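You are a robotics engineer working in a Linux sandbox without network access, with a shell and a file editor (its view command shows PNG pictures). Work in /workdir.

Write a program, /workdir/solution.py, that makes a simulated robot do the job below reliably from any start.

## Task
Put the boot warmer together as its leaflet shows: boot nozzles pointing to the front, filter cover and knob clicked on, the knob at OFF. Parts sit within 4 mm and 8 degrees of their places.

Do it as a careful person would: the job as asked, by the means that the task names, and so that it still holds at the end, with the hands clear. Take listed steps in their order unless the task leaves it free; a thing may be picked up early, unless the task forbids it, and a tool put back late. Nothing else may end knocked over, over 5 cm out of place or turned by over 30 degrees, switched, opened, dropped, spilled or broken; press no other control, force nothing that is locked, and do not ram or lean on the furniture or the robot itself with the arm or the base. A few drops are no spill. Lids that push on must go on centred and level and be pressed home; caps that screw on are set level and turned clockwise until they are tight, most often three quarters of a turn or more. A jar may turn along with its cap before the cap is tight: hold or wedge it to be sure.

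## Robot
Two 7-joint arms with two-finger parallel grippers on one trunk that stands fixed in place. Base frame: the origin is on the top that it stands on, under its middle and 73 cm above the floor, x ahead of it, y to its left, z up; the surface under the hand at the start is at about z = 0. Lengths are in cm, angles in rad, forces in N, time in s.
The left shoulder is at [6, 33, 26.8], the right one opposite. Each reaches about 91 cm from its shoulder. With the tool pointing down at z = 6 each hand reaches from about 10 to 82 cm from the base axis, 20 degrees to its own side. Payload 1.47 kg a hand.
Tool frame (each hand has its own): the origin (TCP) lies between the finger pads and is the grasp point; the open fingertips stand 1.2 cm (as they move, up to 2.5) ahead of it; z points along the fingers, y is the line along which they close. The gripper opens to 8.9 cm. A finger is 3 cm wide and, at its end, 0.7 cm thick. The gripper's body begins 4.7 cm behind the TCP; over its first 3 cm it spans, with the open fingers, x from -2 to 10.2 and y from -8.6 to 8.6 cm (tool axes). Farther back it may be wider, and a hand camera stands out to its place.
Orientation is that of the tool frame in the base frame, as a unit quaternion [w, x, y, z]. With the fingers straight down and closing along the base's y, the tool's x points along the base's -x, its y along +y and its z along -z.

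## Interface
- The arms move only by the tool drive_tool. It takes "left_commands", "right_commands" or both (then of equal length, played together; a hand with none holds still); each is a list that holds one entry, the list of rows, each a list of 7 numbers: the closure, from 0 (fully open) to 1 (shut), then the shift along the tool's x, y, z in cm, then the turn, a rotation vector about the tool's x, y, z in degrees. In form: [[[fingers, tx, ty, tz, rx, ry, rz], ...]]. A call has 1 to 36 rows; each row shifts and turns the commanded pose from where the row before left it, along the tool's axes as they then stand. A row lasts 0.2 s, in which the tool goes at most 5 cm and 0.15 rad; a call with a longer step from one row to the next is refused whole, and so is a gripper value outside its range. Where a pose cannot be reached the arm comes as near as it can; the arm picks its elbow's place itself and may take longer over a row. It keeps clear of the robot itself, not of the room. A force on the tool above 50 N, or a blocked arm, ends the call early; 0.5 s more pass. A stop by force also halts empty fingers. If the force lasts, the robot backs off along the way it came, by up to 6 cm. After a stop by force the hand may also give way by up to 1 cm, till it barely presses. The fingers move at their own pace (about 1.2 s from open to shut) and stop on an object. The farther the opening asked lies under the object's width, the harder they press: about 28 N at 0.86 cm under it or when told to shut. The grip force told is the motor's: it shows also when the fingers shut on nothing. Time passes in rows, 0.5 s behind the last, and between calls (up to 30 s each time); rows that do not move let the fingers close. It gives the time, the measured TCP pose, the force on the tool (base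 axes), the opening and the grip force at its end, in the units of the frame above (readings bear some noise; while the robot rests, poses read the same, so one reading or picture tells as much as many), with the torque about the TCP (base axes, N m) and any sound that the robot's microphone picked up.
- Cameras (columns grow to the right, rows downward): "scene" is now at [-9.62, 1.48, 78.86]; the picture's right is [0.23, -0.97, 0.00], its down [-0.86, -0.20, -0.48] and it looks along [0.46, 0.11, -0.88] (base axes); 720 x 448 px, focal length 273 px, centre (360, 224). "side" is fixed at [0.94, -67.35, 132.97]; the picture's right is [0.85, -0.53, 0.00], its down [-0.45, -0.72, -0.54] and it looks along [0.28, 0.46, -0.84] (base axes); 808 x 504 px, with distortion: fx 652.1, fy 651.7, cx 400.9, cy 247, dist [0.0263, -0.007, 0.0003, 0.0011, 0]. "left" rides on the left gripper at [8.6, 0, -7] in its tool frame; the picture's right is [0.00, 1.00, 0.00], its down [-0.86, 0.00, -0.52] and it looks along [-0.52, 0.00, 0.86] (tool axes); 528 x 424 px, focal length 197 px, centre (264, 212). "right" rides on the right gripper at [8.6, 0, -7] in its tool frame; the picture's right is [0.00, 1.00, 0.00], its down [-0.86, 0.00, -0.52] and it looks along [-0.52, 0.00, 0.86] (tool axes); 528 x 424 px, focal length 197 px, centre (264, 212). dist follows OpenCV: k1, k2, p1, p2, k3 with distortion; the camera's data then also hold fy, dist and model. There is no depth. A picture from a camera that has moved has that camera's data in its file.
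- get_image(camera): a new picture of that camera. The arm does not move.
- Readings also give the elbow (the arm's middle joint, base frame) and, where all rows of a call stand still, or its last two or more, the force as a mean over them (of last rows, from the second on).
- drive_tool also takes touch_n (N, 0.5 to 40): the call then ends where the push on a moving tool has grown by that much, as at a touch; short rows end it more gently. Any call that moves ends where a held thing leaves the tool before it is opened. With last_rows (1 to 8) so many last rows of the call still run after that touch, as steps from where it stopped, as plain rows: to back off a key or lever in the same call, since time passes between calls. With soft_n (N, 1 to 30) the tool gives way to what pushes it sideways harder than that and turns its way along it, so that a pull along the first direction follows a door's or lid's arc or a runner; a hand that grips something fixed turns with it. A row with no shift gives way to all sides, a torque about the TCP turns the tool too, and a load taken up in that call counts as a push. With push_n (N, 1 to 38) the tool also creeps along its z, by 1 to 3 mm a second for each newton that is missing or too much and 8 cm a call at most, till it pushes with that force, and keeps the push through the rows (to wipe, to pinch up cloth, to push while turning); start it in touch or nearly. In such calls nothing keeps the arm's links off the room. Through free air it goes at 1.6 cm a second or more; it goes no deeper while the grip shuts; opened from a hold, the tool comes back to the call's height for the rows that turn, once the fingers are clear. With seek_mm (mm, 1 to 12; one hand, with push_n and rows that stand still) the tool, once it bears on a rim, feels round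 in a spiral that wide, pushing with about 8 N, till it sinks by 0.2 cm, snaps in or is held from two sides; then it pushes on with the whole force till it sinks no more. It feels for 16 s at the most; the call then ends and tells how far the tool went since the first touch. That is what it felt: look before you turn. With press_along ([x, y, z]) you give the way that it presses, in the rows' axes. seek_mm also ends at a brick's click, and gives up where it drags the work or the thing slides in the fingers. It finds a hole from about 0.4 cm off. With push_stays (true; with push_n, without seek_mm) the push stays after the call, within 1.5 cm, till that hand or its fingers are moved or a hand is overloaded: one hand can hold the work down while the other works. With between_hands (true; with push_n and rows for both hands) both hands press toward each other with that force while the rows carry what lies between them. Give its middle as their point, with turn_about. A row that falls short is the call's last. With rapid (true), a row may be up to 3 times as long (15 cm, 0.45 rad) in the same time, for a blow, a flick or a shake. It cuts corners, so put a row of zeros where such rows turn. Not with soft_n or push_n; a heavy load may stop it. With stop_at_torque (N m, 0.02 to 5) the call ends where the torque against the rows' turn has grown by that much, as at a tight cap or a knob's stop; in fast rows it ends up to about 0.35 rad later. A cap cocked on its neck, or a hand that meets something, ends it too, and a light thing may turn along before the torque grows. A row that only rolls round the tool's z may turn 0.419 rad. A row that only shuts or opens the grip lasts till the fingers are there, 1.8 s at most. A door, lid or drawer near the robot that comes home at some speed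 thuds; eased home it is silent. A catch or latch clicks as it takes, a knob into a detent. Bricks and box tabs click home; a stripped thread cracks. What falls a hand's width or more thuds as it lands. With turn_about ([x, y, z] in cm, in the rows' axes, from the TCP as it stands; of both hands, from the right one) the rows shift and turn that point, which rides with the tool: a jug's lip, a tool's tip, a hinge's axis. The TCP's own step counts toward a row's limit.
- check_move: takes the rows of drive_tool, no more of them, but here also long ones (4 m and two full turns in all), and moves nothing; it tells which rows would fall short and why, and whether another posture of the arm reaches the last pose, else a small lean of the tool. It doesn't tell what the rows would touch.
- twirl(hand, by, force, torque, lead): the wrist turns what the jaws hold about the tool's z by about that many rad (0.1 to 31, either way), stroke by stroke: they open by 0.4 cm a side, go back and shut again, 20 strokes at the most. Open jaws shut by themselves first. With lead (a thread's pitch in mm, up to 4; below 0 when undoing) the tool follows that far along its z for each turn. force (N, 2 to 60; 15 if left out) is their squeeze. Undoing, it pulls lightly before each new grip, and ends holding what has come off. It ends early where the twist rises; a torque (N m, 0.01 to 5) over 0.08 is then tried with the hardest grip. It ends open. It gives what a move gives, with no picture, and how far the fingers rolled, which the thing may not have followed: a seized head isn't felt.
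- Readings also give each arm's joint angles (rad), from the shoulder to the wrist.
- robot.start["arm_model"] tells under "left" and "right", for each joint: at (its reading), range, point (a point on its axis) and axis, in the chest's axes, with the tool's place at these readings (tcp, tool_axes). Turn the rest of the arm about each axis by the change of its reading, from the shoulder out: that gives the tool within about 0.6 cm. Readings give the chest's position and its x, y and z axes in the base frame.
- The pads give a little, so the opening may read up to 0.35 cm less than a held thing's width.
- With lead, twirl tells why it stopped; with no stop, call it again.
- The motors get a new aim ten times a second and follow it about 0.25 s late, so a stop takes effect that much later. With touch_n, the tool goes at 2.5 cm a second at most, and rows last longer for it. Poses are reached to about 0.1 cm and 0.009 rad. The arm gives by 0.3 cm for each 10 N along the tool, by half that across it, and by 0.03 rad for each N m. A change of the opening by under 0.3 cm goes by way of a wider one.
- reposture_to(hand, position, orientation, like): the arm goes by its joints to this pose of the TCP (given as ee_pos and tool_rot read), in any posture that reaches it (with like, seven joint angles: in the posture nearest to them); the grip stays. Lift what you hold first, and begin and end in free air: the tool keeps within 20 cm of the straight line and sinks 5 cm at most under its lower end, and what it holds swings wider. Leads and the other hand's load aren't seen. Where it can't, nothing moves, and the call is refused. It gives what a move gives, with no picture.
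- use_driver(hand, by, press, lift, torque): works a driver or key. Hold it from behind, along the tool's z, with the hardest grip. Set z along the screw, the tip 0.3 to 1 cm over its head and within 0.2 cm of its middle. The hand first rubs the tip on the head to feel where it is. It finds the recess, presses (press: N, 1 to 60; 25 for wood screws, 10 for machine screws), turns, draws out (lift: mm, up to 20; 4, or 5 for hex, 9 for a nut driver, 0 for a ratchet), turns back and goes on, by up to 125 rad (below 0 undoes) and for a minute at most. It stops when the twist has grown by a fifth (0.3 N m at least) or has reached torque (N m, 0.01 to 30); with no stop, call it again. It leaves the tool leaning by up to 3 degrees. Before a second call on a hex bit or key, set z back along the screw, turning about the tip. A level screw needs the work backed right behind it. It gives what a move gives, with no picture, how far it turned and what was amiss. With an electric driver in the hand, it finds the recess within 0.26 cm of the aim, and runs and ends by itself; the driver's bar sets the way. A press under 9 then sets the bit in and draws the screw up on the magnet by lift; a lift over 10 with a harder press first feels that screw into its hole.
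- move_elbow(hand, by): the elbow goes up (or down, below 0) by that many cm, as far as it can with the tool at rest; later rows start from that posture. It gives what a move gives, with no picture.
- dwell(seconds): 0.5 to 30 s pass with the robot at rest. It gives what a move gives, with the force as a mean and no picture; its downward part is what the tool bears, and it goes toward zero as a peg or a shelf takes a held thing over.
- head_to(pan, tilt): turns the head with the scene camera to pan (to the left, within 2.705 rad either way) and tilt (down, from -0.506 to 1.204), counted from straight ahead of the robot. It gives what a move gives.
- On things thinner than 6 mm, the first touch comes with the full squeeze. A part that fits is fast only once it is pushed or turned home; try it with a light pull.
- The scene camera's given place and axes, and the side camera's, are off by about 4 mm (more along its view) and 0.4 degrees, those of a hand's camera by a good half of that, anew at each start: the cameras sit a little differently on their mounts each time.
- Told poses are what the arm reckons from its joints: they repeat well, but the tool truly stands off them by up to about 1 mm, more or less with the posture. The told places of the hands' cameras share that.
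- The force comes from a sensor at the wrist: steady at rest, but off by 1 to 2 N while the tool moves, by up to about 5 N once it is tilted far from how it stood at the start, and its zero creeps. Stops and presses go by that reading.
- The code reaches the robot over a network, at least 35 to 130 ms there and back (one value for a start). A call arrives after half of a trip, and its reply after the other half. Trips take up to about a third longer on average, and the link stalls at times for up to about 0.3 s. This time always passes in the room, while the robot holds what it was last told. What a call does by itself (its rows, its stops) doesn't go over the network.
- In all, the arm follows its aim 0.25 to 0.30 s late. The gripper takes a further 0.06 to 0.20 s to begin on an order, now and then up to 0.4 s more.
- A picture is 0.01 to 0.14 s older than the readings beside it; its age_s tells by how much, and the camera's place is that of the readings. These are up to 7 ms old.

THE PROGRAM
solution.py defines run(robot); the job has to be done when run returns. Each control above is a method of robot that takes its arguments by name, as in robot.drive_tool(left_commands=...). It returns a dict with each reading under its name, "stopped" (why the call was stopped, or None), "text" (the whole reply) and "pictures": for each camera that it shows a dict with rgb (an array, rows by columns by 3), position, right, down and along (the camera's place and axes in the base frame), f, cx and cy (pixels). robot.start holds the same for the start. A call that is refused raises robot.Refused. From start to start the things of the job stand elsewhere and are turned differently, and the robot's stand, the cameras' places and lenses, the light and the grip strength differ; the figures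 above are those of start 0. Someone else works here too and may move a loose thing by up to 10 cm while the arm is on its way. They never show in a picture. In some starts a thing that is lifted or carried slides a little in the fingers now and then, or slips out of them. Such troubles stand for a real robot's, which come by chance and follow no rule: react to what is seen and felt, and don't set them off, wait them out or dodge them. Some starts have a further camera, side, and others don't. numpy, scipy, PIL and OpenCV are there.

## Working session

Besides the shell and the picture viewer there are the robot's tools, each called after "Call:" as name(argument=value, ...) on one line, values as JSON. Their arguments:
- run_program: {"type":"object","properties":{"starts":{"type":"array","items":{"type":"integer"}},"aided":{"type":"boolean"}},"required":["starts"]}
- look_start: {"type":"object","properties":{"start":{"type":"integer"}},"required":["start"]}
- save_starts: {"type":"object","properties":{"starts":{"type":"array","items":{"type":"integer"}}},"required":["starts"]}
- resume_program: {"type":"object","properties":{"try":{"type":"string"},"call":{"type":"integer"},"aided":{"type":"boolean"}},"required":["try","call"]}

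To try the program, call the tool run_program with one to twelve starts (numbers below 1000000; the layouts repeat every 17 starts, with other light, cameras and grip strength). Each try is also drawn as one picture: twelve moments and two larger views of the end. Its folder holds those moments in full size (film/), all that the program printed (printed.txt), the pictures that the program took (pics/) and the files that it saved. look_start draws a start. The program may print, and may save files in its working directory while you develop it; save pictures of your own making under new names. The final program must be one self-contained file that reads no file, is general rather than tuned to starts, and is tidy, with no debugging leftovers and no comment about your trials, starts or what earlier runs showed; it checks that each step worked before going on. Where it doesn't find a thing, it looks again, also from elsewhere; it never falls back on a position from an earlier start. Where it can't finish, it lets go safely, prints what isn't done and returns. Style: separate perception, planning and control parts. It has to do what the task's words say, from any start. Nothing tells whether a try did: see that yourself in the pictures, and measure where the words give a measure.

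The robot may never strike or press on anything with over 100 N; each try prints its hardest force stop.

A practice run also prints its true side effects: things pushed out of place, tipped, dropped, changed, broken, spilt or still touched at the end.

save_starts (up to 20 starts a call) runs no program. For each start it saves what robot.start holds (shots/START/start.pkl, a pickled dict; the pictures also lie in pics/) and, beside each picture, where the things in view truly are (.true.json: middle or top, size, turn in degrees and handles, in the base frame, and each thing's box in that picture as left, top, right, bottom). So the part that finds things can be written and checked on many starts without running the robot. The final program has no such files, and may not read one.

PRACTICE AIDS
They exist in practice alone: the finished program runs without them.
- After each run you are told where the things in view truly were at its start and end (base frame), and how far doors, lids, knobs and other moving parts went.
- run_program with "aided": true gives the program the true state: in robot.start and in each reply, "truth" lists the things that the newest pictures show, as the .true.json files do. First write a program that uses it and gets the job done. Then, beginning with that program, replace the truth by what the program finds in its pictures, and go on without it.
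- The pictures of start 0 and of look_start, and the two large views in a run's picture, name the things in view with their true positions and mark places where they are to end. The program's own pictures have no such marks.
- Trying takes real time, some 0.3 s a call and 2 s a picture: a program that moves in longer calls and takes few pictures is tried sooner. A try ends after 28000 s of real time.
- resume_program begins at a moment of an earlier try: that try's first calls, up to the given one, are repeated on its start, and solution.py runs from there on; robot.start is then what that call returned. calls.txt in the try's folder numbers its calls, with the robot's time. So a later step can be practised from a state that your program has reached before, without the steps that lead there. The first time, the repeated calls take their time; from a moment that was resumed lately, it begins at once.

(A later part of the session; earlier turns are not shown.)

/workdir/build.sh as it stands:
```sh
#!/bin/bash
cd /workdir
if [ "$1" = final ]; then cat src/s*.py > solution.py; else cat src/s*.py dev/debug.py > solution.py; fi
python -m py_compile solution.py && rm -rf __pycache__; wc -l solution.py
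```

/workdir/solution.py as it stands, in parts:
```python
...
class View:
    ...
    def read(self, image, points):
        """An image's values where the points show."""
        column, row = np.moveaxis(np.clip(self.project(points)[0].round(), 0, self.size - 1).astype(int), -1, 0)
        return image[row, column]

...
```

```bash
cd /workdir && ./build.sh && wc -l solution.py src/*.py && ls runs | tail -5 && python -c "import ast;ast.parse(open('solution.py').read());print('ok')"
```

```text
2619 solution.py
  2619 solution.py
   258 src/s00_geometry.py
   238 src/s10_models.py
   100 src/s15_arm.py
   743 src/s20_perception.py
   516 src/s30_planning.py
   159 src/s40_control.py
   512 src/s50_task.py
  5145 total
015_start45
015_start46
015_start49
016_start40
017_start40
ok
```

Call:
run_program(starts=[51,52,53,54,55,56,57,58,59,60,62,66], aided=true)

```text
start 51: the program ran to its end; ended at 874 s after 464 calls; force stops 0; side effects: none; picture: runs/018_start51/film.png
truly, at the start (base frame, cm): boot tube middle [35.2, 55.4, 2.1], turned 162.0 degrees; boot tube middle [46.5, -18.3, 6.6], turned 61.0 degrees; boot tube middle [52.1, 31.8, 6.6], turned -54.0 degrees; boot tube middle [46.8, -32.4, 6.6], turned -164.0 degrees; boot nozzle middle [38.0, 41.0, 4.7], turned -90.0 degrees; glove tube middle [34.1, 28.6, 6.0], turned 112.0 degrees; glove paddle middle [32.8, 21.3, 6.0], turned -61.0 degrees; boot nozzle middle [38.0, -37.0, 4.7], turned -90.0 degrees; glove tube middle [57.8, -22.5, 4.8], turned 78.0 degrees; glove paddle middle [64.7, -36.8, 1.3], turned -103.0 degrees; air filter middle [27.4, 36.5, 3.7], turned -90.0 degrees; drip trough middle [22.5, -26.5, 2.4], turned -34.0 degrees; filter cover middle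 [27.4, 25.0, 2.3], turned -90.0 degrees; timer knob middle [26.7, -39.2, 2.2], turned -65.0 degrees; boot warmer base middle [34.4, 2.0, 5.3], turned -90.0 degrees; boot warmer board middle [37.9, 2.0, 1.4], turned -90.0 degrees
truly, at the end (base frame, cm): boot tube middle [41.0, -3.2, 20.0], turned 0.0 degrees; boot tube middle [41.0, 7.2, 11.4], turned 90.0 degrees; boot tube middle [40.9, 7.2, 20.0], turned -90.0 degrees; boot tube middle [41.0, -3.2, 11.4], turned -90.0 degrees; boot nozzle middle [39.0, 7.1, 26.7], turned -90.0 degrees; glove tube middle [35.4, 14.2, 10.8], turned 180.0 degrees; glove paddle middle [35.5, 14.2, 18.2], turned 89.0 degrees; boot nozzle middle [39.0, -3.3, 26.7], turned -90.0 degrees; glove tube middle [35.4, -10.2, 10.8], turned 89.0 degrees; glove paddle middle [35.3, -10.2, 18.2], turned -91.0 degrees; air filter middle [33.9, 6.3, 7.3], turned -90.0 degrees; drip trough middle [27.6, 2.1, 8.4], turned 90.0 degrees; filter cover middle [33.9, 6.2, 9.3], turned -90.0 degrees; timer knob middle [33.9, -3.2, 9.2], turned -88.0 degrees; ball holder middle [10.9, -68.0, 1.3], turned -90.0 degrees; dryer ball middle [28.2, -61.1, 2.6], turned -176.0 degrees
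The boot warmer is put together.
[108 views, 1805s, cpu 204s]

start 52: the program ran to its end; ended at 751 s after 392 calls; force stops 0; side effects: none; picture: runs/018_start52/film.png
truly, at the start (base frame, cm): boot tube middle [49.5, -5.6, 6.6], turned -174.0 degrees; boot tube middle [36.3, -61.4, 2.1], turned -2.0 degrees; boot tube middle [48.5, 13.2, 6.6], turned -26.0 degrees; boot tube middle [48.8, -29.5, 6.6], turned 31.0 degrees; boot nozzle middle [38.0, 31.0, 4.7], turned -90.0 degrees; glove tube middle [36.1, 10.9, 6.0], turned -157.0 degrees; glove paddle middle [29.3, 37.5, 4.8], turned 32.0 degrees; boot nozzle middle [38.0, -47.0, 4.7], turned -90.0 degrees; glove tube middle [18.8, -27.7, 4.8], turned -50.0 degrees; glove paddle middle [49.9, -18.8, 6.0], turned 61.0 degrees; air filter middle [27.4, 26.5, 3.7], turned -90.0 degrees; drip trough middle [21.6, -38.5, 2.4], turned -148.0 degrees; filter cover middle [28.9, 15.1, 2.3], turned -113.0 degrees; timer knob middle [27.8, -51.0, 2.2], turned 120.0 degrees; boot warmer base middle [34.4, -8.0, 5.3], turned -90.0 degrees; boot warmer board middle [37.9, -8.0, 1.4], turned -90.0 degrees
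truly, at the end (base frame, cm): boot tube middle [41.0, -2.8, 11.4], turned -180.0 degrees; boot tube middle [40.9, -13.2, 20.0], turned 180.0 degrees; boot tube middle [41.0, -2.7, 20.0], turned 0.0 degrees; boot tube middle [41.0, -13.2, 11.4], turned 90.0 degrees; boot nozzle middle [39.0, -13.2, 26.7], turned -91.0 degrees; glove tube middle [35.4, 4.2, 10.8], turned -90.0 degrees; glove paddle middle [35.3, 4.2, 18.2], turned 90.0 degrees; boot nozzle middle [39.1, -2.7, 26.7], turned -90.0 degrees; glove tube middle [35.4, -20.2, 10.8], turned -179.0 degrees; glove paddle middle [35.4, -20.2, 18.2], turned 91.0 degrees; air filter middle [33.9, -3.8, 7.3], turned -90.0 degrees; drip trough middle [27.7, -7.9, 8.4], turned -90.0 degrees; filter cover middle [33.9, -3.8, 9.3], turned -90.0 degrees; timer knob middle [33.9, -13.2, 9.2], turned -92.0 degrees; dryer ball middle [28.2, -71.1, 2.6], turned -176.0 degrees; ball holder middle [10.9, -78.0, 1.3], turned -90.0 degrees
The boot warmer is put together.
[89 views, 1571s, cpu 137s]

start 53: the program ran to its end; ended at 731 s after 400 calls; force stops 0; side effects: none; picture: runs/018_start53/film.png
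truly, at the start (base frame, cm): boot tube middle [57.8, 34.2, 5.4], turned -13.0 degrees; boot tube middle [19.0, -9.0, 5.4], turned -152.0 degrees; boot tube middle [48.6, 23.7, 6.6], turned -70.0 degrees; boot tube middle [38.3, -45.6, 5.4], turned -18.0 degrees; boot nozzle middle [38.0, 41.0, 4.7], turned -90.0 degrees; glove tube middle [50.6, 14.6, 6.0], turned 92.0 degrees; glove paddle middle [17.2, 25.7, 4.8], turned 117.0 degrees; boot nozzle middle [38.0, -37.0, 4.7], turned -90.0 degrees; glove tube middle [19.5, -23.9, 4.8], turned 98.0 degrees; glove paddle middle [44.4, -17.9, 6.0], turned -48.0 degrees; air filter middle [27.4, 36.5, 3.7], turned -90.0 degrees; drip trough middle [26.7, -25.3, 2.4], turned -90.0 degrees; filter cover middle [27.6, 23.4, 2.3], turned -141.0 degrees; timer knob middle [26.7, -39.2, 2.2], turned -65.0 degrees; boot warmer base middle [34.4, 2.0, 5.3], turned -90.0 degrees; boot warmer board middle [37.9, 2.0, 1.4], turned -90.0 degrees
truly, at the end (base frame, cm): boot tube middle [41.0, -3.1, 11.4], turned -90.0 degrees; boot tube middle [41.0, -3.1, 20.0], turned -180.0 degrees; boot tube middle [41.0, 7.2, 11.4], turned -90.0 degrees; boot tube middle [41.1, 7.3, 20.0], turned 90.0 degrees; boot nozzle middle [39.1, -3.1, 26.7], turned -90.0 degrees; glove tube middle [35.4, 14.2, 10.8], turned 90.0 degrees; glove paddle middle [35.4, -10.1, 18.2], turned 90.0 degrees; boot nozzle middle [39.2, 7.3, 26.7], turned -90.0 degrees; glove tube middle [35.4, -10.2, 10.8], turned 0.0 degrees; glove paddle middle [35.4, 14.1, 18.2], turned 90.0 degrees; air filter middle [34.0, 6.2, 7.3], turned -90.0 degrees; drip trough middle [27.7, 2.0, 8.4], turned -90.0 degrees; filter cover middle [33.9, 6.2, 9.3], turned -90.0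 degrees; timer knob middle [33.9, -3.2, 9.2], turned -91.0 degrees; ball holder middle [10.9, -68.0, 1.3], turned -90.0 degrees; dryer ball middle [28.2, -61.1, 2.6], turned -176.0 degrees
Setback: the grip on the drip trough failed.
The boot warmer is put together.
[93 views, 1524s, cpu 158s]

start 54: the program ran to its end; ended at 970 s after 497 calls; force stops 0; side effects: none; picture: runs/018_start54/film.png
truly, at the start (base frame, cm): boot tube middle [45.9, 38.2, 6.6], turned -15.0 degrees; boot tube middle [34.4, -20.0, 6.6], turned -79.0 degrees; boot tube middle [62.6, 47.7, 2.1], turned 106.0 degrees; boot tube middle [27.2, -35.9, 5.4], turned 152.0 degrees; boot nozzle middle [38.0, 51.0, 4.7], turned -90.0 degrees; glove tube middle [15.2, 25.5, 1.5], turned -95.0 degrees; glove paddle middle [18.7, 36.5, 4.8], turned 77.0 degrees; boot nozzle middle [38.0, -27.0, 4.7], turned -90.0 degrees; glove tube middle [51.7, -2.9, 6.0], turned 82.0 degrees; glove paddle middle [60.5, -22.9, 1.3], turned -98.0 degrees; air filter middle [27.4, 46.5, 3.7], turned -90.0 degrees; drip trough middle [19.4, -3.8, 1.9], turned -84.0 degrees; filter cover middle [27.4, 35.0, 2.3], turned -90.0 degrees; timer knob middle [25.8, -27.9, 2.2], turned 112.0 degrees; dryer ball middle [36.0, -55.2, 2.6], turned -35.0 degrees; dryer ball middle [28.2, -51.1, 2.6], turned -176.0 degrees
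truly, at the end (base frame, cm): boot tube middle [40.9, 17.0, 11.4], turned 0.0 degrees; boot tube middle [41.0, 6.6, 11.4], turned -89.0 degrees; boot tube middle [41.0, 6.7, 20.0], turned -179.0 degrees; boot tube middle [40.8, 17.0, 20.0], turned 91.0 degrees; boot nozzle middle [38.9, 16.9, 26.7], turned -89.0 degrees; glove tube middle [35.5, -0.4, 10.8], turned 90.0 degrees; glove paddle middle [35.2, 24.0, 18.2], turned 92.0 degrees; boot nozzle middle [39.1, 6.7, 26.7], turned -89.0 degrees; glove tube middle [35.2, 23.9, 10.8], turned -89.0 degrees; glove paddle middle [35.5, -0.4, 18.2], turned -89.0 degrees; air filter middle [33.8, 16.0, 7.3], turned -89.0 degrees; drip trough middle [27.6, 11.7, 8.4], turned -90.0 degrees; filter cover middle [33.8, 15.9, 9.3], turned 91.0 degrees; timer knob middle [33.9, 6.5, 9.2], turned -89.0 degrees; ball holder middle [10.9, -58.0, 1.3], turned -90.0 degrees; dryer ball middle [28.7, -59.7, 2.6], turned 137.0 degrees
The boot warmer is put together.
[117 views, 1943s, cpu 225s]

start 55: the program ran to its end; ended at 730 s after 387 calls; force stops 0; side effects: none; picture: runs/018_start55/film.png
truly, at the start (base frame, cm): boot tube middle [35.2, 30.1, 6.6], turned -61.0 degrees; boot tube middle [48.1, -14.6, 6.6], turned -81.0 degrees; boot tube middle [48.9, 14.3, 6.6], turned 131.0 degrees; boot tube middle [31.6, -23.5, 6.6], turned -23.0 degrees; boot nozzle middle [38.0, 41.0, 4.7], turned -90.0 degrees; glove tube middle [21.9, 39.9, 6.0], turned -123.0 degrees; glove paddle middle [18.1, 16.7, 4.8], turned -55.0 degrees; boot nozzle middle [38.0, -37.0, 4.7], turned -90.0 degrees; glove tube middle [46.7, -33.4, 6.0], turned -117.0 degrees; glove paddle middle [53.2, -25.4, 6.0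], turned -121.0 degrees; air filter middle [27.4, 36.5, 3.7], turned -90.0 degrees; drip trough middle [18.0, -23.2, 2.1], turned 163.0 degrees; filter cover middle [27.5, 20.5, 2.3], turned -178.0 degrees; timer knob middle [29.6, -39.4, 2.2], turned -117.0 degrees; boot warmer base middle [34.4, 2.0, 5.3], turned -90.0 degrees; boot warmer leaflet middle [64.7, 2.0, 13.3], turned -90.0 degrees
truly, at the end (base frame, cm): boot tube middle [41.0, 7.2, 20.0], turned -90.0 degrees; boot tube middle [41.0, 7.2, 11.4], turned -90.0 degrees; boot tube middle [41.0, -3.2, 11.4], turned 90.0 degrees; boot tube middle [41.0, -3.2, 20.0], turned 0.0 degrees; boot nozzle middle [39.1, 7.2, 26.7], turned -90.0 degrees; glove tube middle [35.4, -10.2, 10.8], turned 90.0 degrees; glove paddle middle [35.4, -10.3, 18.2], turned -90.0 degrees; boot nozzle middle [39.1, -3.2, 26.7], turned -90.0 degrees; glove tube middle [35.4, 14.2, 10.8], turned -90.0 degrees; glove paddle middle [35.4, 14.2, 18.2], turned -90.0 degrees; drip trough middle [27.7, 2.0, 8.4], turned -90.0 degrees; filter cover middle [33.9, 6.2, 9.3], turned 90.0 degrees; timer knob middle [33.9, -3.2, 9.2], turned -90.0 degrees; ball holder middle [10.9, -68.0, 1.3], turned -90.0 degrees; dryer ball middle [28.2, -61.1, 2.6], turned -176.0 degrees; dryer ball middle [28.7, -69.7, 2.6], turned 137.0 degrees
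The boot warmer is put together.
[87 views, 1520s, cpu 147s]

start 56: the program ran to its end; ended at 676 s after 386 calls; force stops 0; side effects: none; picture: runs/018_start56/film.png
truly, at the start (base frame, cm): boot tube middle [50.1, 32.0, 6.6], turned 72.0 degrees; boot tube middle [48.7, -20.4, 6.6], turned 29.0 degrees; boot tube middle [49.5, 2.9, 6.6], turned -157.0 degrees; boot tube middle [57.0, -34.1, 5.4], turned -93.0 degrees; boot nozzle middle [38.0, 31.0, 4.7], turned -90.0 degrees; glove tube middle [17.5, 9.8, 4.8], turned 59.0 degrees; glove paddle middle [19.3, 2.6, 4.8], turned -52.0 degrees; boot nozzle middle [38.0, -47.0, 4.7], turned -90.0 degrees; glove tube middle [16.7, -24.9, 4.8], turned -146.0 degrees; glove paddle middle [18.2, -44.7, 4.8], turned 89.0 degrees; air filter middle [29.0, 24.7, 3.7], turned -136.0 degrees; drip trough middle [25.3, -34.1, 2.4], turned -171.0 degrees; filter cover middle [28.6, 12.7, 2.3], turned 114.0 degrees; timer knob middle [26.7, -49.2, 2.2], turned -65.0 degrees; boot warmer base middle [34.4, -8.0, 5.3], turned -90.0 degrees; boot warmer board middle [37.9, -8.0, 1.4], turned -90.0 degrees
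truly, at the end (base frame, cm): boot tube middle [40.9, -13.3, 20.0], turned 0.0 degrees; boot tube middle [41.0, -2.8, 11.4], turned 90.0 degrees; boot tube middle [41.0, -13.2, 11.4], turned -180.0 degrees; boot tube middle [41.0, -2.8, 20.0], turned -90.0 degrees; boot nozzle middle [39.1, -2.9, 26.7], turned -90.0 degrees; glove tube middle [35.4, 4.2, 10.8], turned 89.0 degrees; glove paddle middle [35.4, 4.1, 18.2], turned -91.0 degrees; boot nozzle middle [39.0, -13.3, 26.7], turned -89.0 degrees; glove tube middle [35.4, -20.2, 10.8], turned 90.0 degrees; glove paddle middle [35.4, -20.3, 18.2], turned 89.0 degrees; air filter middle [33.9, -3.8, 7.3], turned -90.0 degrees; drip trough middle [27.6, -7.9, 8.4], turned -90.0 degrees; filter cover middle [33.9, -3.8, 9.3], turned 90.0 degrees; timer knob middle [33.9, -13.2, 9.2], turned -89.0 degrees; dryer ball middle [28.2, -71.1, 2.6], turned -176.0 degrees; ball holder middle [10.9, -78.0, 1.3], turned -90.0 degrees
Setback: the drip trough isn't as it was.
The boot warmer is put together.
[90 views, 1363s, cpu 126s]

start 57: the program ran to its end; ended at 902 s after 494 calls; force stops 0; side effects: none; picture: runs/018_start57/film.png
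truly, at the start (base frame, cm): boot tube middle [46.3, 31.5, 6.6], turned -126.0 degrees; boot tube middle [49.1, -28.7, 6.6], turned 13.0 degrees; boot tube middle [11.0, 20.7, 2.1], turned -168.0 degrees; boot tube middle [49.5, -36.0, 6.6], turned -149.0 degrees; boot nozzle middle [38.0, 41.0, 4.7], turned -90.0 degrees; glove tube middle [21.5, 33.0, 6.0], turned -116.0 degrees; glove paddle middle [26.0, 52.3, 1.3], turned -3.0 degrees; boot nozzle middle [38.0, -37.0, 4.7], turned -90.0 degrees; glove tube middle [57.4, -33.7, 4.8], turned 119.0 degrees; glove paddle middle [26.3, -19.5, 6.0], turned -124.0 degrees; air filter middle [27.4, 36.5, 3.7], turned -90.0 degrees; drip trough middle [17.1, -18.6, 1.2], turned 90.0 degrees; filter cover middle [27.4, 25.0, 2.3], turned -90.0 degrees; timer knob middle [26.7, -39.2, 2.2], turned -65.0 degrees; boot warmer base middle [34.4, 2.0, 5.3], turned -90.0 degrees; boot warmer leaflet middle [65.1, 12.0, 13.3], turned -89.0 degrees
truly, at the end (base frame, cm): boot tube middle [41.0, 7.2, 20.0], turned 179.0 degrees; boot tube middle [41.0, -3.2, 11.4], turned 90.0 degrees; boot tube middle [40.9, -3.2, 20.0], turned 0.0 degrees; boot tube middle [41.0, 7.2, 11.4], turned -91.0 degrees; boot nozzle middle [39.0, -3.2, 26.7], turned -90.0 degrees; glove tube middle [35.4, -10.2, 10.8], turned -180.0 degrees; glove paddle middle [35.3, -10.2, 18.2], turned -90.0 degrees; boot nozzle middle [39.0, 7.2, 26.7], turned -91.0 degrees; glove tube middle [35.4, 14.2, 10.8], turned 90.0 degrees; glove paddle middle [35.4, 14.3, 18.2], turned -90.0 degrees; air filter middle [34.0, 6.1, 7.3], turned -90.0 degrees; drip trough middle [27.7, 2.0, 8.4], turned 90.0 degrees; filter cover middle [33.9, 6.2, 9.3], turned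 -90.0 degrees; timer knob middle [33.9, -3.2, 9.2], turned -89.0 degrees; ball holder middle [10.9, -68.0, 1.3], turned -90.0 degrees; dryer ball middle [28.2, -61.1, 2.6], turned -176.0 degrees
Setback: the boot tube isn't as it was.
The boot warmer is put together.
[114 views, 1894s, cpu 257s]

start 58: the program ran to its end; ended at 680 s after 394 calls; force stops 0; side effects: none; picture: runs/018_start58/film.png
truly, at the start (base frame, cm): boot tube middle [47.6, 38.6, 6.6], turned 141.0 degrees; boot tube middle [44.3, -27.8, 6.6], turned -53.0 degrees; boot tube middle [49.8, 16.2, 6.6], turned -114.0 degrees; boot tube middle [52.0, -27.0, 6.6], turned -5.0 degrees; boot nozzle middle [38.0, 41.0, 4.7], turned -90.0 degrees; glove tube middle [57.4, 38.2, 4.8], turned -106.0 degrees; glove paddle middle [48.5, 7.7, 6.0], turned 171.0 degrees; boot nozzle middle [38.0, -37.0, 4.7], turned -90.0 degrees; glove tube middle [26.0, -47.0, 4.8], turned -44.0 degrees; glove paddle middle [52.8, -37.1, 6.0], turned 147.0 degrees; air filter middle [27.4, 36.5, 3.7], turned -90.0 degrees; drip trough middle [22.3, -25.0, 2.4], turned -55.0 degrees; filter cover middle [29.2, 24.5, 2.3], turned -123.0 degrees; timer knob middle [28.9, -41.2, 2.2], turned -94.0 degrees; boot warmer base middle [34.4, 2.0, 5.3], turned -90.0 degrees; boot warmer board middle [37.9, 2.0, 1.4], turned -90.0 degrees
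truly, at the end (base frame, cm): boot tube middle [41.0, -3.2, 20.0], turned 90.0 degrees; boot tube middle [41.0, -3.2, 11.4], turned 0.0 degrees; boot tube middle [41.0, 7.1, 20.0], turned -90.0 degrees; boot tube middle [41.0, 7.2, 11.4], turned 0.0 degrees; boot nozzle middle [39.0, 7.1, 26.7], turned -90.0 degrees; glove tube middle [35.4, 14.2, 10.8], turned -89.0 degrees; glove paddle middle [35.4, -10.2, 18.2], turned 90.0 degrees; boot nozzle middle [39.1, -3.1, 26.7], turned -90.0 degrees; glove tube middle [35.4, -10.2, 10.8], turned -90.0 degrees; glove paddle middle [35.5, 14.1, 18.2], turned -89.0 degrees; air filter middle [33.9, 6.2, 7.3], turned -89.0 degrees; drip trough middle [27.6, 2.0, 8.4], turned -90.0 degrees; filter cover middle [33.9, 6.2, 9.3], turned -90.0 degrees; timer knob middle [33.9, -3.2, 9.2], turned -91.0 degrees; ball holder middle [10.9, -68.0, 1.3], turned -90.0 degrees; dryer ball middle [28.2, -61.1, 2.6], turned -176.0 degrees
Setback: the drip trough isn't as it was.
Setback: the drip trough didn't come up.
The boot warmer is put together.
[94 views, 1481s, cpu 139s]

start 59: the program ran to its end; ended at 756 s after 410 calls; force stops 0; side effects: none; picture: runs/018_start59/film.png
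truly, at the start (base frame, cm): boot tube middle [50.6, 15.1, 6.6], turned -79.0 degrees; boot tube middle [46.0, -31.5, 6.6], turned 38.0 degrees; boot tube middle [34.4, 16.6, 6.6], turned 0.0 degrees; boot tube middle [50.6, -6.6, 6.6], turned -14.0 degrees; boot nozzle middle [38.0, 36.0, 4.7], turned -90.0 degrees; glove tube middle [35.3, 26.7, 6.0], turned 14.0 degrees; glove paddle middle [32.9, 44.4, 4.8], turned -65.0 degrees; boot nozzle middle [38.0, -42.0, 4.7], turned -90.0 degrees; glove tube middle [48.5, -12.7, 6.0], turned -95.0 degrees; glove paddle middle [59.4, -35.0, 1.3], turned 68.0 degrees; air filter middle [26.9, 33.0, 3.7], turned 83.0 degrees; drip trough middle [23.4, -29.4, 2.4], turned 33.0 degrees; filter cover middle [27.4, 20.0, 2.3], turned -90.0 degrees; timer knob middle [26.7, -44.2, 2.2], turned -65.0 degrees; boot warmer base middle [34.4, -3.0, 5.3], turned -90.0 degrees; boot warmer leaflet middle [64.7, -3.0, 13.3], turned -90.0 degrees
truly, at the end (base frame, cm): boot tube middle [40.9, 2.2, 20.0], turned -90.0 degrees; boot tube middle [41.0, -8.2, 11.4], turned 90.0 degrees; boot tube middle [40.9, -8.2, 20.0], turned 0.0 degrees; boot tube middle [41.0, 2.2, 11.4], turned 0.0 degrees; boot nozzle middle [39.0, 2.2, 26.7], turned -90.0 degrees; glove tube middle [35.4, 9.2, 10.8], turned 90.0 degrees; glove paddle middle [35.4, 9.3, 18.2], turned -90.0 degrees; boot nozzle middle [39.0, -8.1, 26.7], turned -91.0 degrees; glove tube middle [35.4, -15.2, 10.8], turned -91.0 degrees; glove paddle middle [35.4, -15.2, 18.2], turned 90.0 degrees; drip trough middle [27.6, -3.1, 8.4], turned 90.0 degrees; filter cover middle [33.9, 1.2, 9.3], turned -90.0 degrees; timer knob middle [33.9, -8.2, 9.2], turned -89.0 degrees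; dryer ball middle [28.2, -66.1, 2.6], turned -176.0 degrees; ball holder middle [10.9, -73.0, 1.3], turned -90.0 degrees; dryer ball middle [28.7, -74.7, 2.6], turned 137.0 degrees
Setback: the timer knob isn't as it was.
The boot warmer is put together.
[97 views, 1556s, cpu 185s]

start 60: the program ran to its end; ended at 796 s after 445 calls; force stops 0; side effects: none; picture: runs/018_start60/film.png
truly, at the start (base frame, cm): boot tube middle [56.3, 39.5, 5.4], turned -92.0 degrees; boot tube middle [58.1, -15.2, 5.4], turned -162.0 degrees; boot tube middle [50.2, 14.6, 6.6], turned -3.0 degrees; boot tube middle [11.6, -24.2, 2.1], turned -93.0 degrees; boot nozzle middle [38.0, 51.0, 4.7], turned -90.0 degrees; glove tube middle [33.5, 43.1, 6.0], turned -179.0 degrees; glove paddle middle [36.1, 58.5, 4.8], turned 21.0 degrees; boot nozzle middle [38.0, -27.0, 4.7], turned -90.0 degrees; glove tube middle [33.7, -15.5, 6.0], turned 167.0 degrees; glove paddle middle [49.8, -6.7, 6.0], turned -178.0 degrees; air filter middle [27.4, 46.5, 3.7], turned -90.0 degrees; drip trough middle [16.6, -12.0, 2.0], turned 144.0 degrees; filter cover middle [27.4, 35.0, 2.3], turned -90.0 degrees; timer knob middle [26.7, -29.2, 2.2], turned -65.0 degrees; dryer ball middle [36.0, -55.2, 2.6], turned -35.0 degrees
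truly, at the end (base frame, cm): boot tube middle [41.0, 6.8, 11.4], turned -90.0 degrees; boot tube middle [41.0, 17.1, 20.0], turned -90.0 degrees; boot tube middle [41.0, 17.2, 11.4], turned 0.0 degrees; boot tube middle [41.0, 6.8, 20.0], turned 180.0 degrees; boot nozzle middle [39.1, 17.1, 26.7], turned -90.0 degrees; glove tube middle [35.4, 24.2, 10.8], turned 180.0 degrees; glove paddle middle [35.5, 24.2, 18.2], turned 90.0 degrees; boot nozzle middle [39.1, 6.9, 26.7], turned -91.0 degrees; glove tube middle [35.4, -0.2, 10.8], turned 180.0 degrees; glove paddle middle [35.4, -0.1, 18.2], turned 90.0 degrees; air filter middle [33.9, 16.2, 7.3], turned -90.0 degrees; drip trough middle [27.6, 12.1, 8.4], turned -90.0 degrees; filter cover middle [33.9, 16.2, 9.3], turned 90.0 degrees; timer knob middle [33.9, 6.8, 9.2], turned -91.0 degrees; ball holder middle [10.9, -58.0, 1.3], turned -90.0 degrees; dryer ball middle [28.7, -59.7, 2.6], turned 137.0 degrees
The boot warmer is put together.
[106 views, 1619s, cpu 156s]

start 62: the program ran to its end; ended at 832 s after 459 calls; force stops 0; side effects: none; picture: runs/018_start62/film.png
truly, at the start (base frame, cm): boot tube middle [44.0, 22.3, 6.6], turned -91.0 degrees; boot tube middle [25.3, -24.3, 6.6], turned -163.0 degrees; boot tube middle [53.2, 37.1, 6.6], turned -26.0 degrees; boot tube middle [32.1, -45.3, 5.4], turned 4.0 degrees; boot nozzle middle [38.0, 41.0, 4.7], turned -90.0 degrees; glove tube middle [35.2, 23.8, 6.0], turned -15.0 degrees; glove paddle middle [30.1, 54.5, 1.3], turned -23.0 degrees; boot nozzle middle [38.0, -37.0, 4.7], turned -90.0 degrees; glove tube middle [17.3, -4.2, 4.8], turned -117.0 degrees; glove paddle middle [33.2, -21.3, 6.0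], turned -100.0 degrees; air filter middle [27.4, 36.5, 3.7], turned -90.0 degrees; drip trough middle [19.0, -41.1, 2.1], turned -124.0 degrees; filter cover middle [27.4, 25.0, 2.3], turned -90.0 degrees; timer knob middle [29.6, -40.2, 2.2], turned 172.0 degrees; boot warmer base middle [34.4, 2.0, 5.3], turned -90.0 degrees; boot warmer board middle [37.9, 2.0, 1.4], turned -90.0 degrees
truly, at the end (base frame, cm): boot tube middle [41.0, -3.2, 11.4], turned -89.0 degrees; boot tube middle [41.0, -3.2, 20.0], turned -179.0 degrees; boot tube middle [40.9, 7.2, 20.0], turned -90.0 degrees; boot tube middle [41.0, 7.2, 11.4], turned 90.0 degrees; boot nozzle middle [39.0, 7.2, 26.7], turned -90.0 degrees; glove tube middle [35.4, -10.2, 10.8], turned -90.0 degrees; glove paddle middle [35.3, -10.2, 18.2], turned -91.0 degrees; boot nozzle middle [39.0, -3.2, 26.7], turned -90.0 degrees; glove tube middle [35.4, 14.2, 10.8], turned -91.0 degrees; glove paddle middle [35.4, 14.1, 18.2], turned -91.0 degrees; air filter middle [33.9, 6.2, 7.3], turned -90.0 degrees; drip trough middle [27.6, 2.1, 8.4], turned -90.0 degrees; filter cover middle [33.9, 6.2, 9.3], turned -90.0 degrees; timer knob middle [33.9, -3.2, 9.2], turned -89.0 degrees; ball holder middle [10.9, -68.0, 1.3], turned -90.0 degrees; dryer ball middle [28.2, -61.1, 2.6], turned -176.0 degrees
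Setback: the fingers met something by the timer knob.
The boot warmer is put together.
[109 views, 1717s, cpu 192s]

start 66: the program ran to its end; ended at 1024 s after 525 calls; force stops 0; side effects: none; picture: runs/018_start66/film.png
truly, at the start (base frame, cm): boot tube middle [34.9, 39.7, 5.4], turned 5.0 degrees; boot tube middle [18.4, -43.7, 5.4], turned 121.0 degrees; boot tube middle [49.5, -6.8, 6.6], turned 83.0 degrees; boot tube middle [35.1, -55.5, 5.4], turned -169.0 degrees; boot nozzle middle [38.0, 31.0, 4.7], turned -90.0 degrees; glove tube middle [17.2, 19.9, 4.8], turned -154.0 degrees; glove paddle middle [63.6, 16.1, 1.3], turned 102.0 degrees; boot nozzle middle [38.0, -47.0, 4.7], turned -90.0 degrees; glove tube middle [16.4, -26.9, 1.5], turned 124.0 degrees; glove paddle middle [47.2, -38.4, 6.0], turned -81.0 degrees; air filter middle [27.4, 26.5, 3.7], turned -90.0 degrees; drip trough middle [26.7, -35.3, 2.4], turned -90.0 degrees; filter cover middle [27.4, 15.0, 2.3], turned -90.0 degrees; timer knob middle [29.5, -49.3, 2.2], turned 151.0 degrees; boot warmer base middle [34.4, -8.0, 5.3], turned -90.0 degrees; boot warmer board middle [37.9, -8.0, 1.4], turned -90.0 degrees
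truly, at the end (base frame, cm): boot tube middle [40.8, -3.8, 20.0], turned -92.0 degrees; boot tube middle [40.7, -14.2, 20.0], turned 179.0 degrees; boot tube middle [40.8, -3.8, 11.4], turned 89.0 degrees; boot tube middle [40.6, -14.2, 11.4], turned -91.0 degrees; boot nozzle middle [38.8, -14.2, 26.7], turned -91.0 degrees; glove tube middle [35.4, 3.2, 10.8], turned -1.0 degrees; glove paddle middle [34.8, -21.1, 18.2], turned 89.0 degrees; boot nozzle middle [38.9, -3.7, 26.7], turned -92.0 degrees; glove tube middle [34.9, -21.1, 10.8], turned 89.0 degrees; glove paddle middle [35.4, 3.2, 18.2], turned -91.0 degrees; air filter middle [33.7, -4.7, 7.3], turned -91.0 degrees; drip trough middle [27.3, -8.8, 8.4], turned 89.0 degrees; filter cover middle [33.7, -4.7, 9.3], turned -91.0 degrees; timer knob middle [33.5, -14.1, 9.2], turned -94.0 degrees; dryer ball middle [28.2, -71.1, 2.6], turned -176.0 degrees; ball holder middle [10.9, -78.0, 1.3], turned -90.0 degrees
The boot warmer is put together.
[126 views, 2002s, cpu 216s]
```

```bash
cd /workdir && for s in 51 52 53 54 55 56 57 58 59 60 62 66; do echo "== $s"; grep -nE "RECOVER|pop|thud|REFUSED|ROUTE|PICTURE HEARD" runs/018_start$s/log.txt | cut -c1-200 | head -12; done
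```

```text
== 51
== 52
112:    ROUTE None 5s from [-1.33 -0.62  0.02  2.1   0.02  1.67 -0.08] to [ 1.53  0.08  0.    2.13 -1.13  1.22 -1.03] room [4.   2.52]
113:    ROUTE None 12s from [-1.33 -0.62  0.02  2.1   0.02  1.67 -0.08] to [ 1.19 -0.41  0.    2.65 -1.57  0.55 -1.18] room [4. 4.]
== 53
71:RECOVER #120 the grip on the drip trough failed [ 26.73 -25.2    2.4 ]
== 54
160:    ROUTE None 7s from [-1.23 -0.62 -0.03  2.09 -0.02  1.67 -0.04] to [ 1.47 -1.09  0.    2.81 -0.99  0.96 -1.8 ] room [4.   3.41]
== 55
== 56
51:RECOVER #95 the drip trough isn't as it was [ 25.31 -34.19   2.41]
== 57
133:RECOVER #205 the boot tube isn't as it was [10.93 20.77  2.07]
161:    REFUSED reposture_to it found no way there; nothing moved {'hand': 'right', 'position': [41.53352462626692, -4.692602826557646, 38.261911438788886], 'orientation': [0.43542812524762436, 0.1875
162:    REFUSED reposture_to it found no way there; nothing moved {'hand': 'right', 'position': [39.71149186885766, -3.2730228796197234, 29.412734689806342], 'orientation': [0.38246543072060335, 0.001
167:    REFUSED reposture_to it found no way there; nothing moved {'hand': 'right', 'position': [36.877901856950814, 4.837268014173844, 62.68315871806965], 'orientation': [0.6674926523543642, -0.04193
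168:    REFUSED reposture_to it found no way there; nothing moved {'hand': 'right', 'position': [40.118397338564364, -3.16428480373669, 34.443591057294505], 'orientation': [0.3648522151992199, -0.0021
173:    REFUSED reposture_to it found no way there; nothing moved {'hand': 'right', 'position': [35.16761183404498, 4.472220607324083, 70.66658643818118], 'orientation': [0.7091461892159707, -0.059800
174:    REFUSED reposture_to it found no way there; nothing moved {'hand': 'right', 'position': [39.98175831454929, -3.181709216882652, 39.55339513242208], 'orientation': [0.38671036854150764, 0.00096
== 58
69:RECOVER #116 the drip trough isn't as it was [ 22.3  -24.99   2.4 ]
79:RECOVER #133 the drip trough didn't come up [ 22.27 -24.92   2.35]
== 59
53:RECOVER #98 the timer knob isn't as it was [ 26.74 -44.23   2.15]
== 60
== 62
54:RECOVER #99 the fingers met something by the timer knob [ 29.54 -40.15   2.15]
== 66
```

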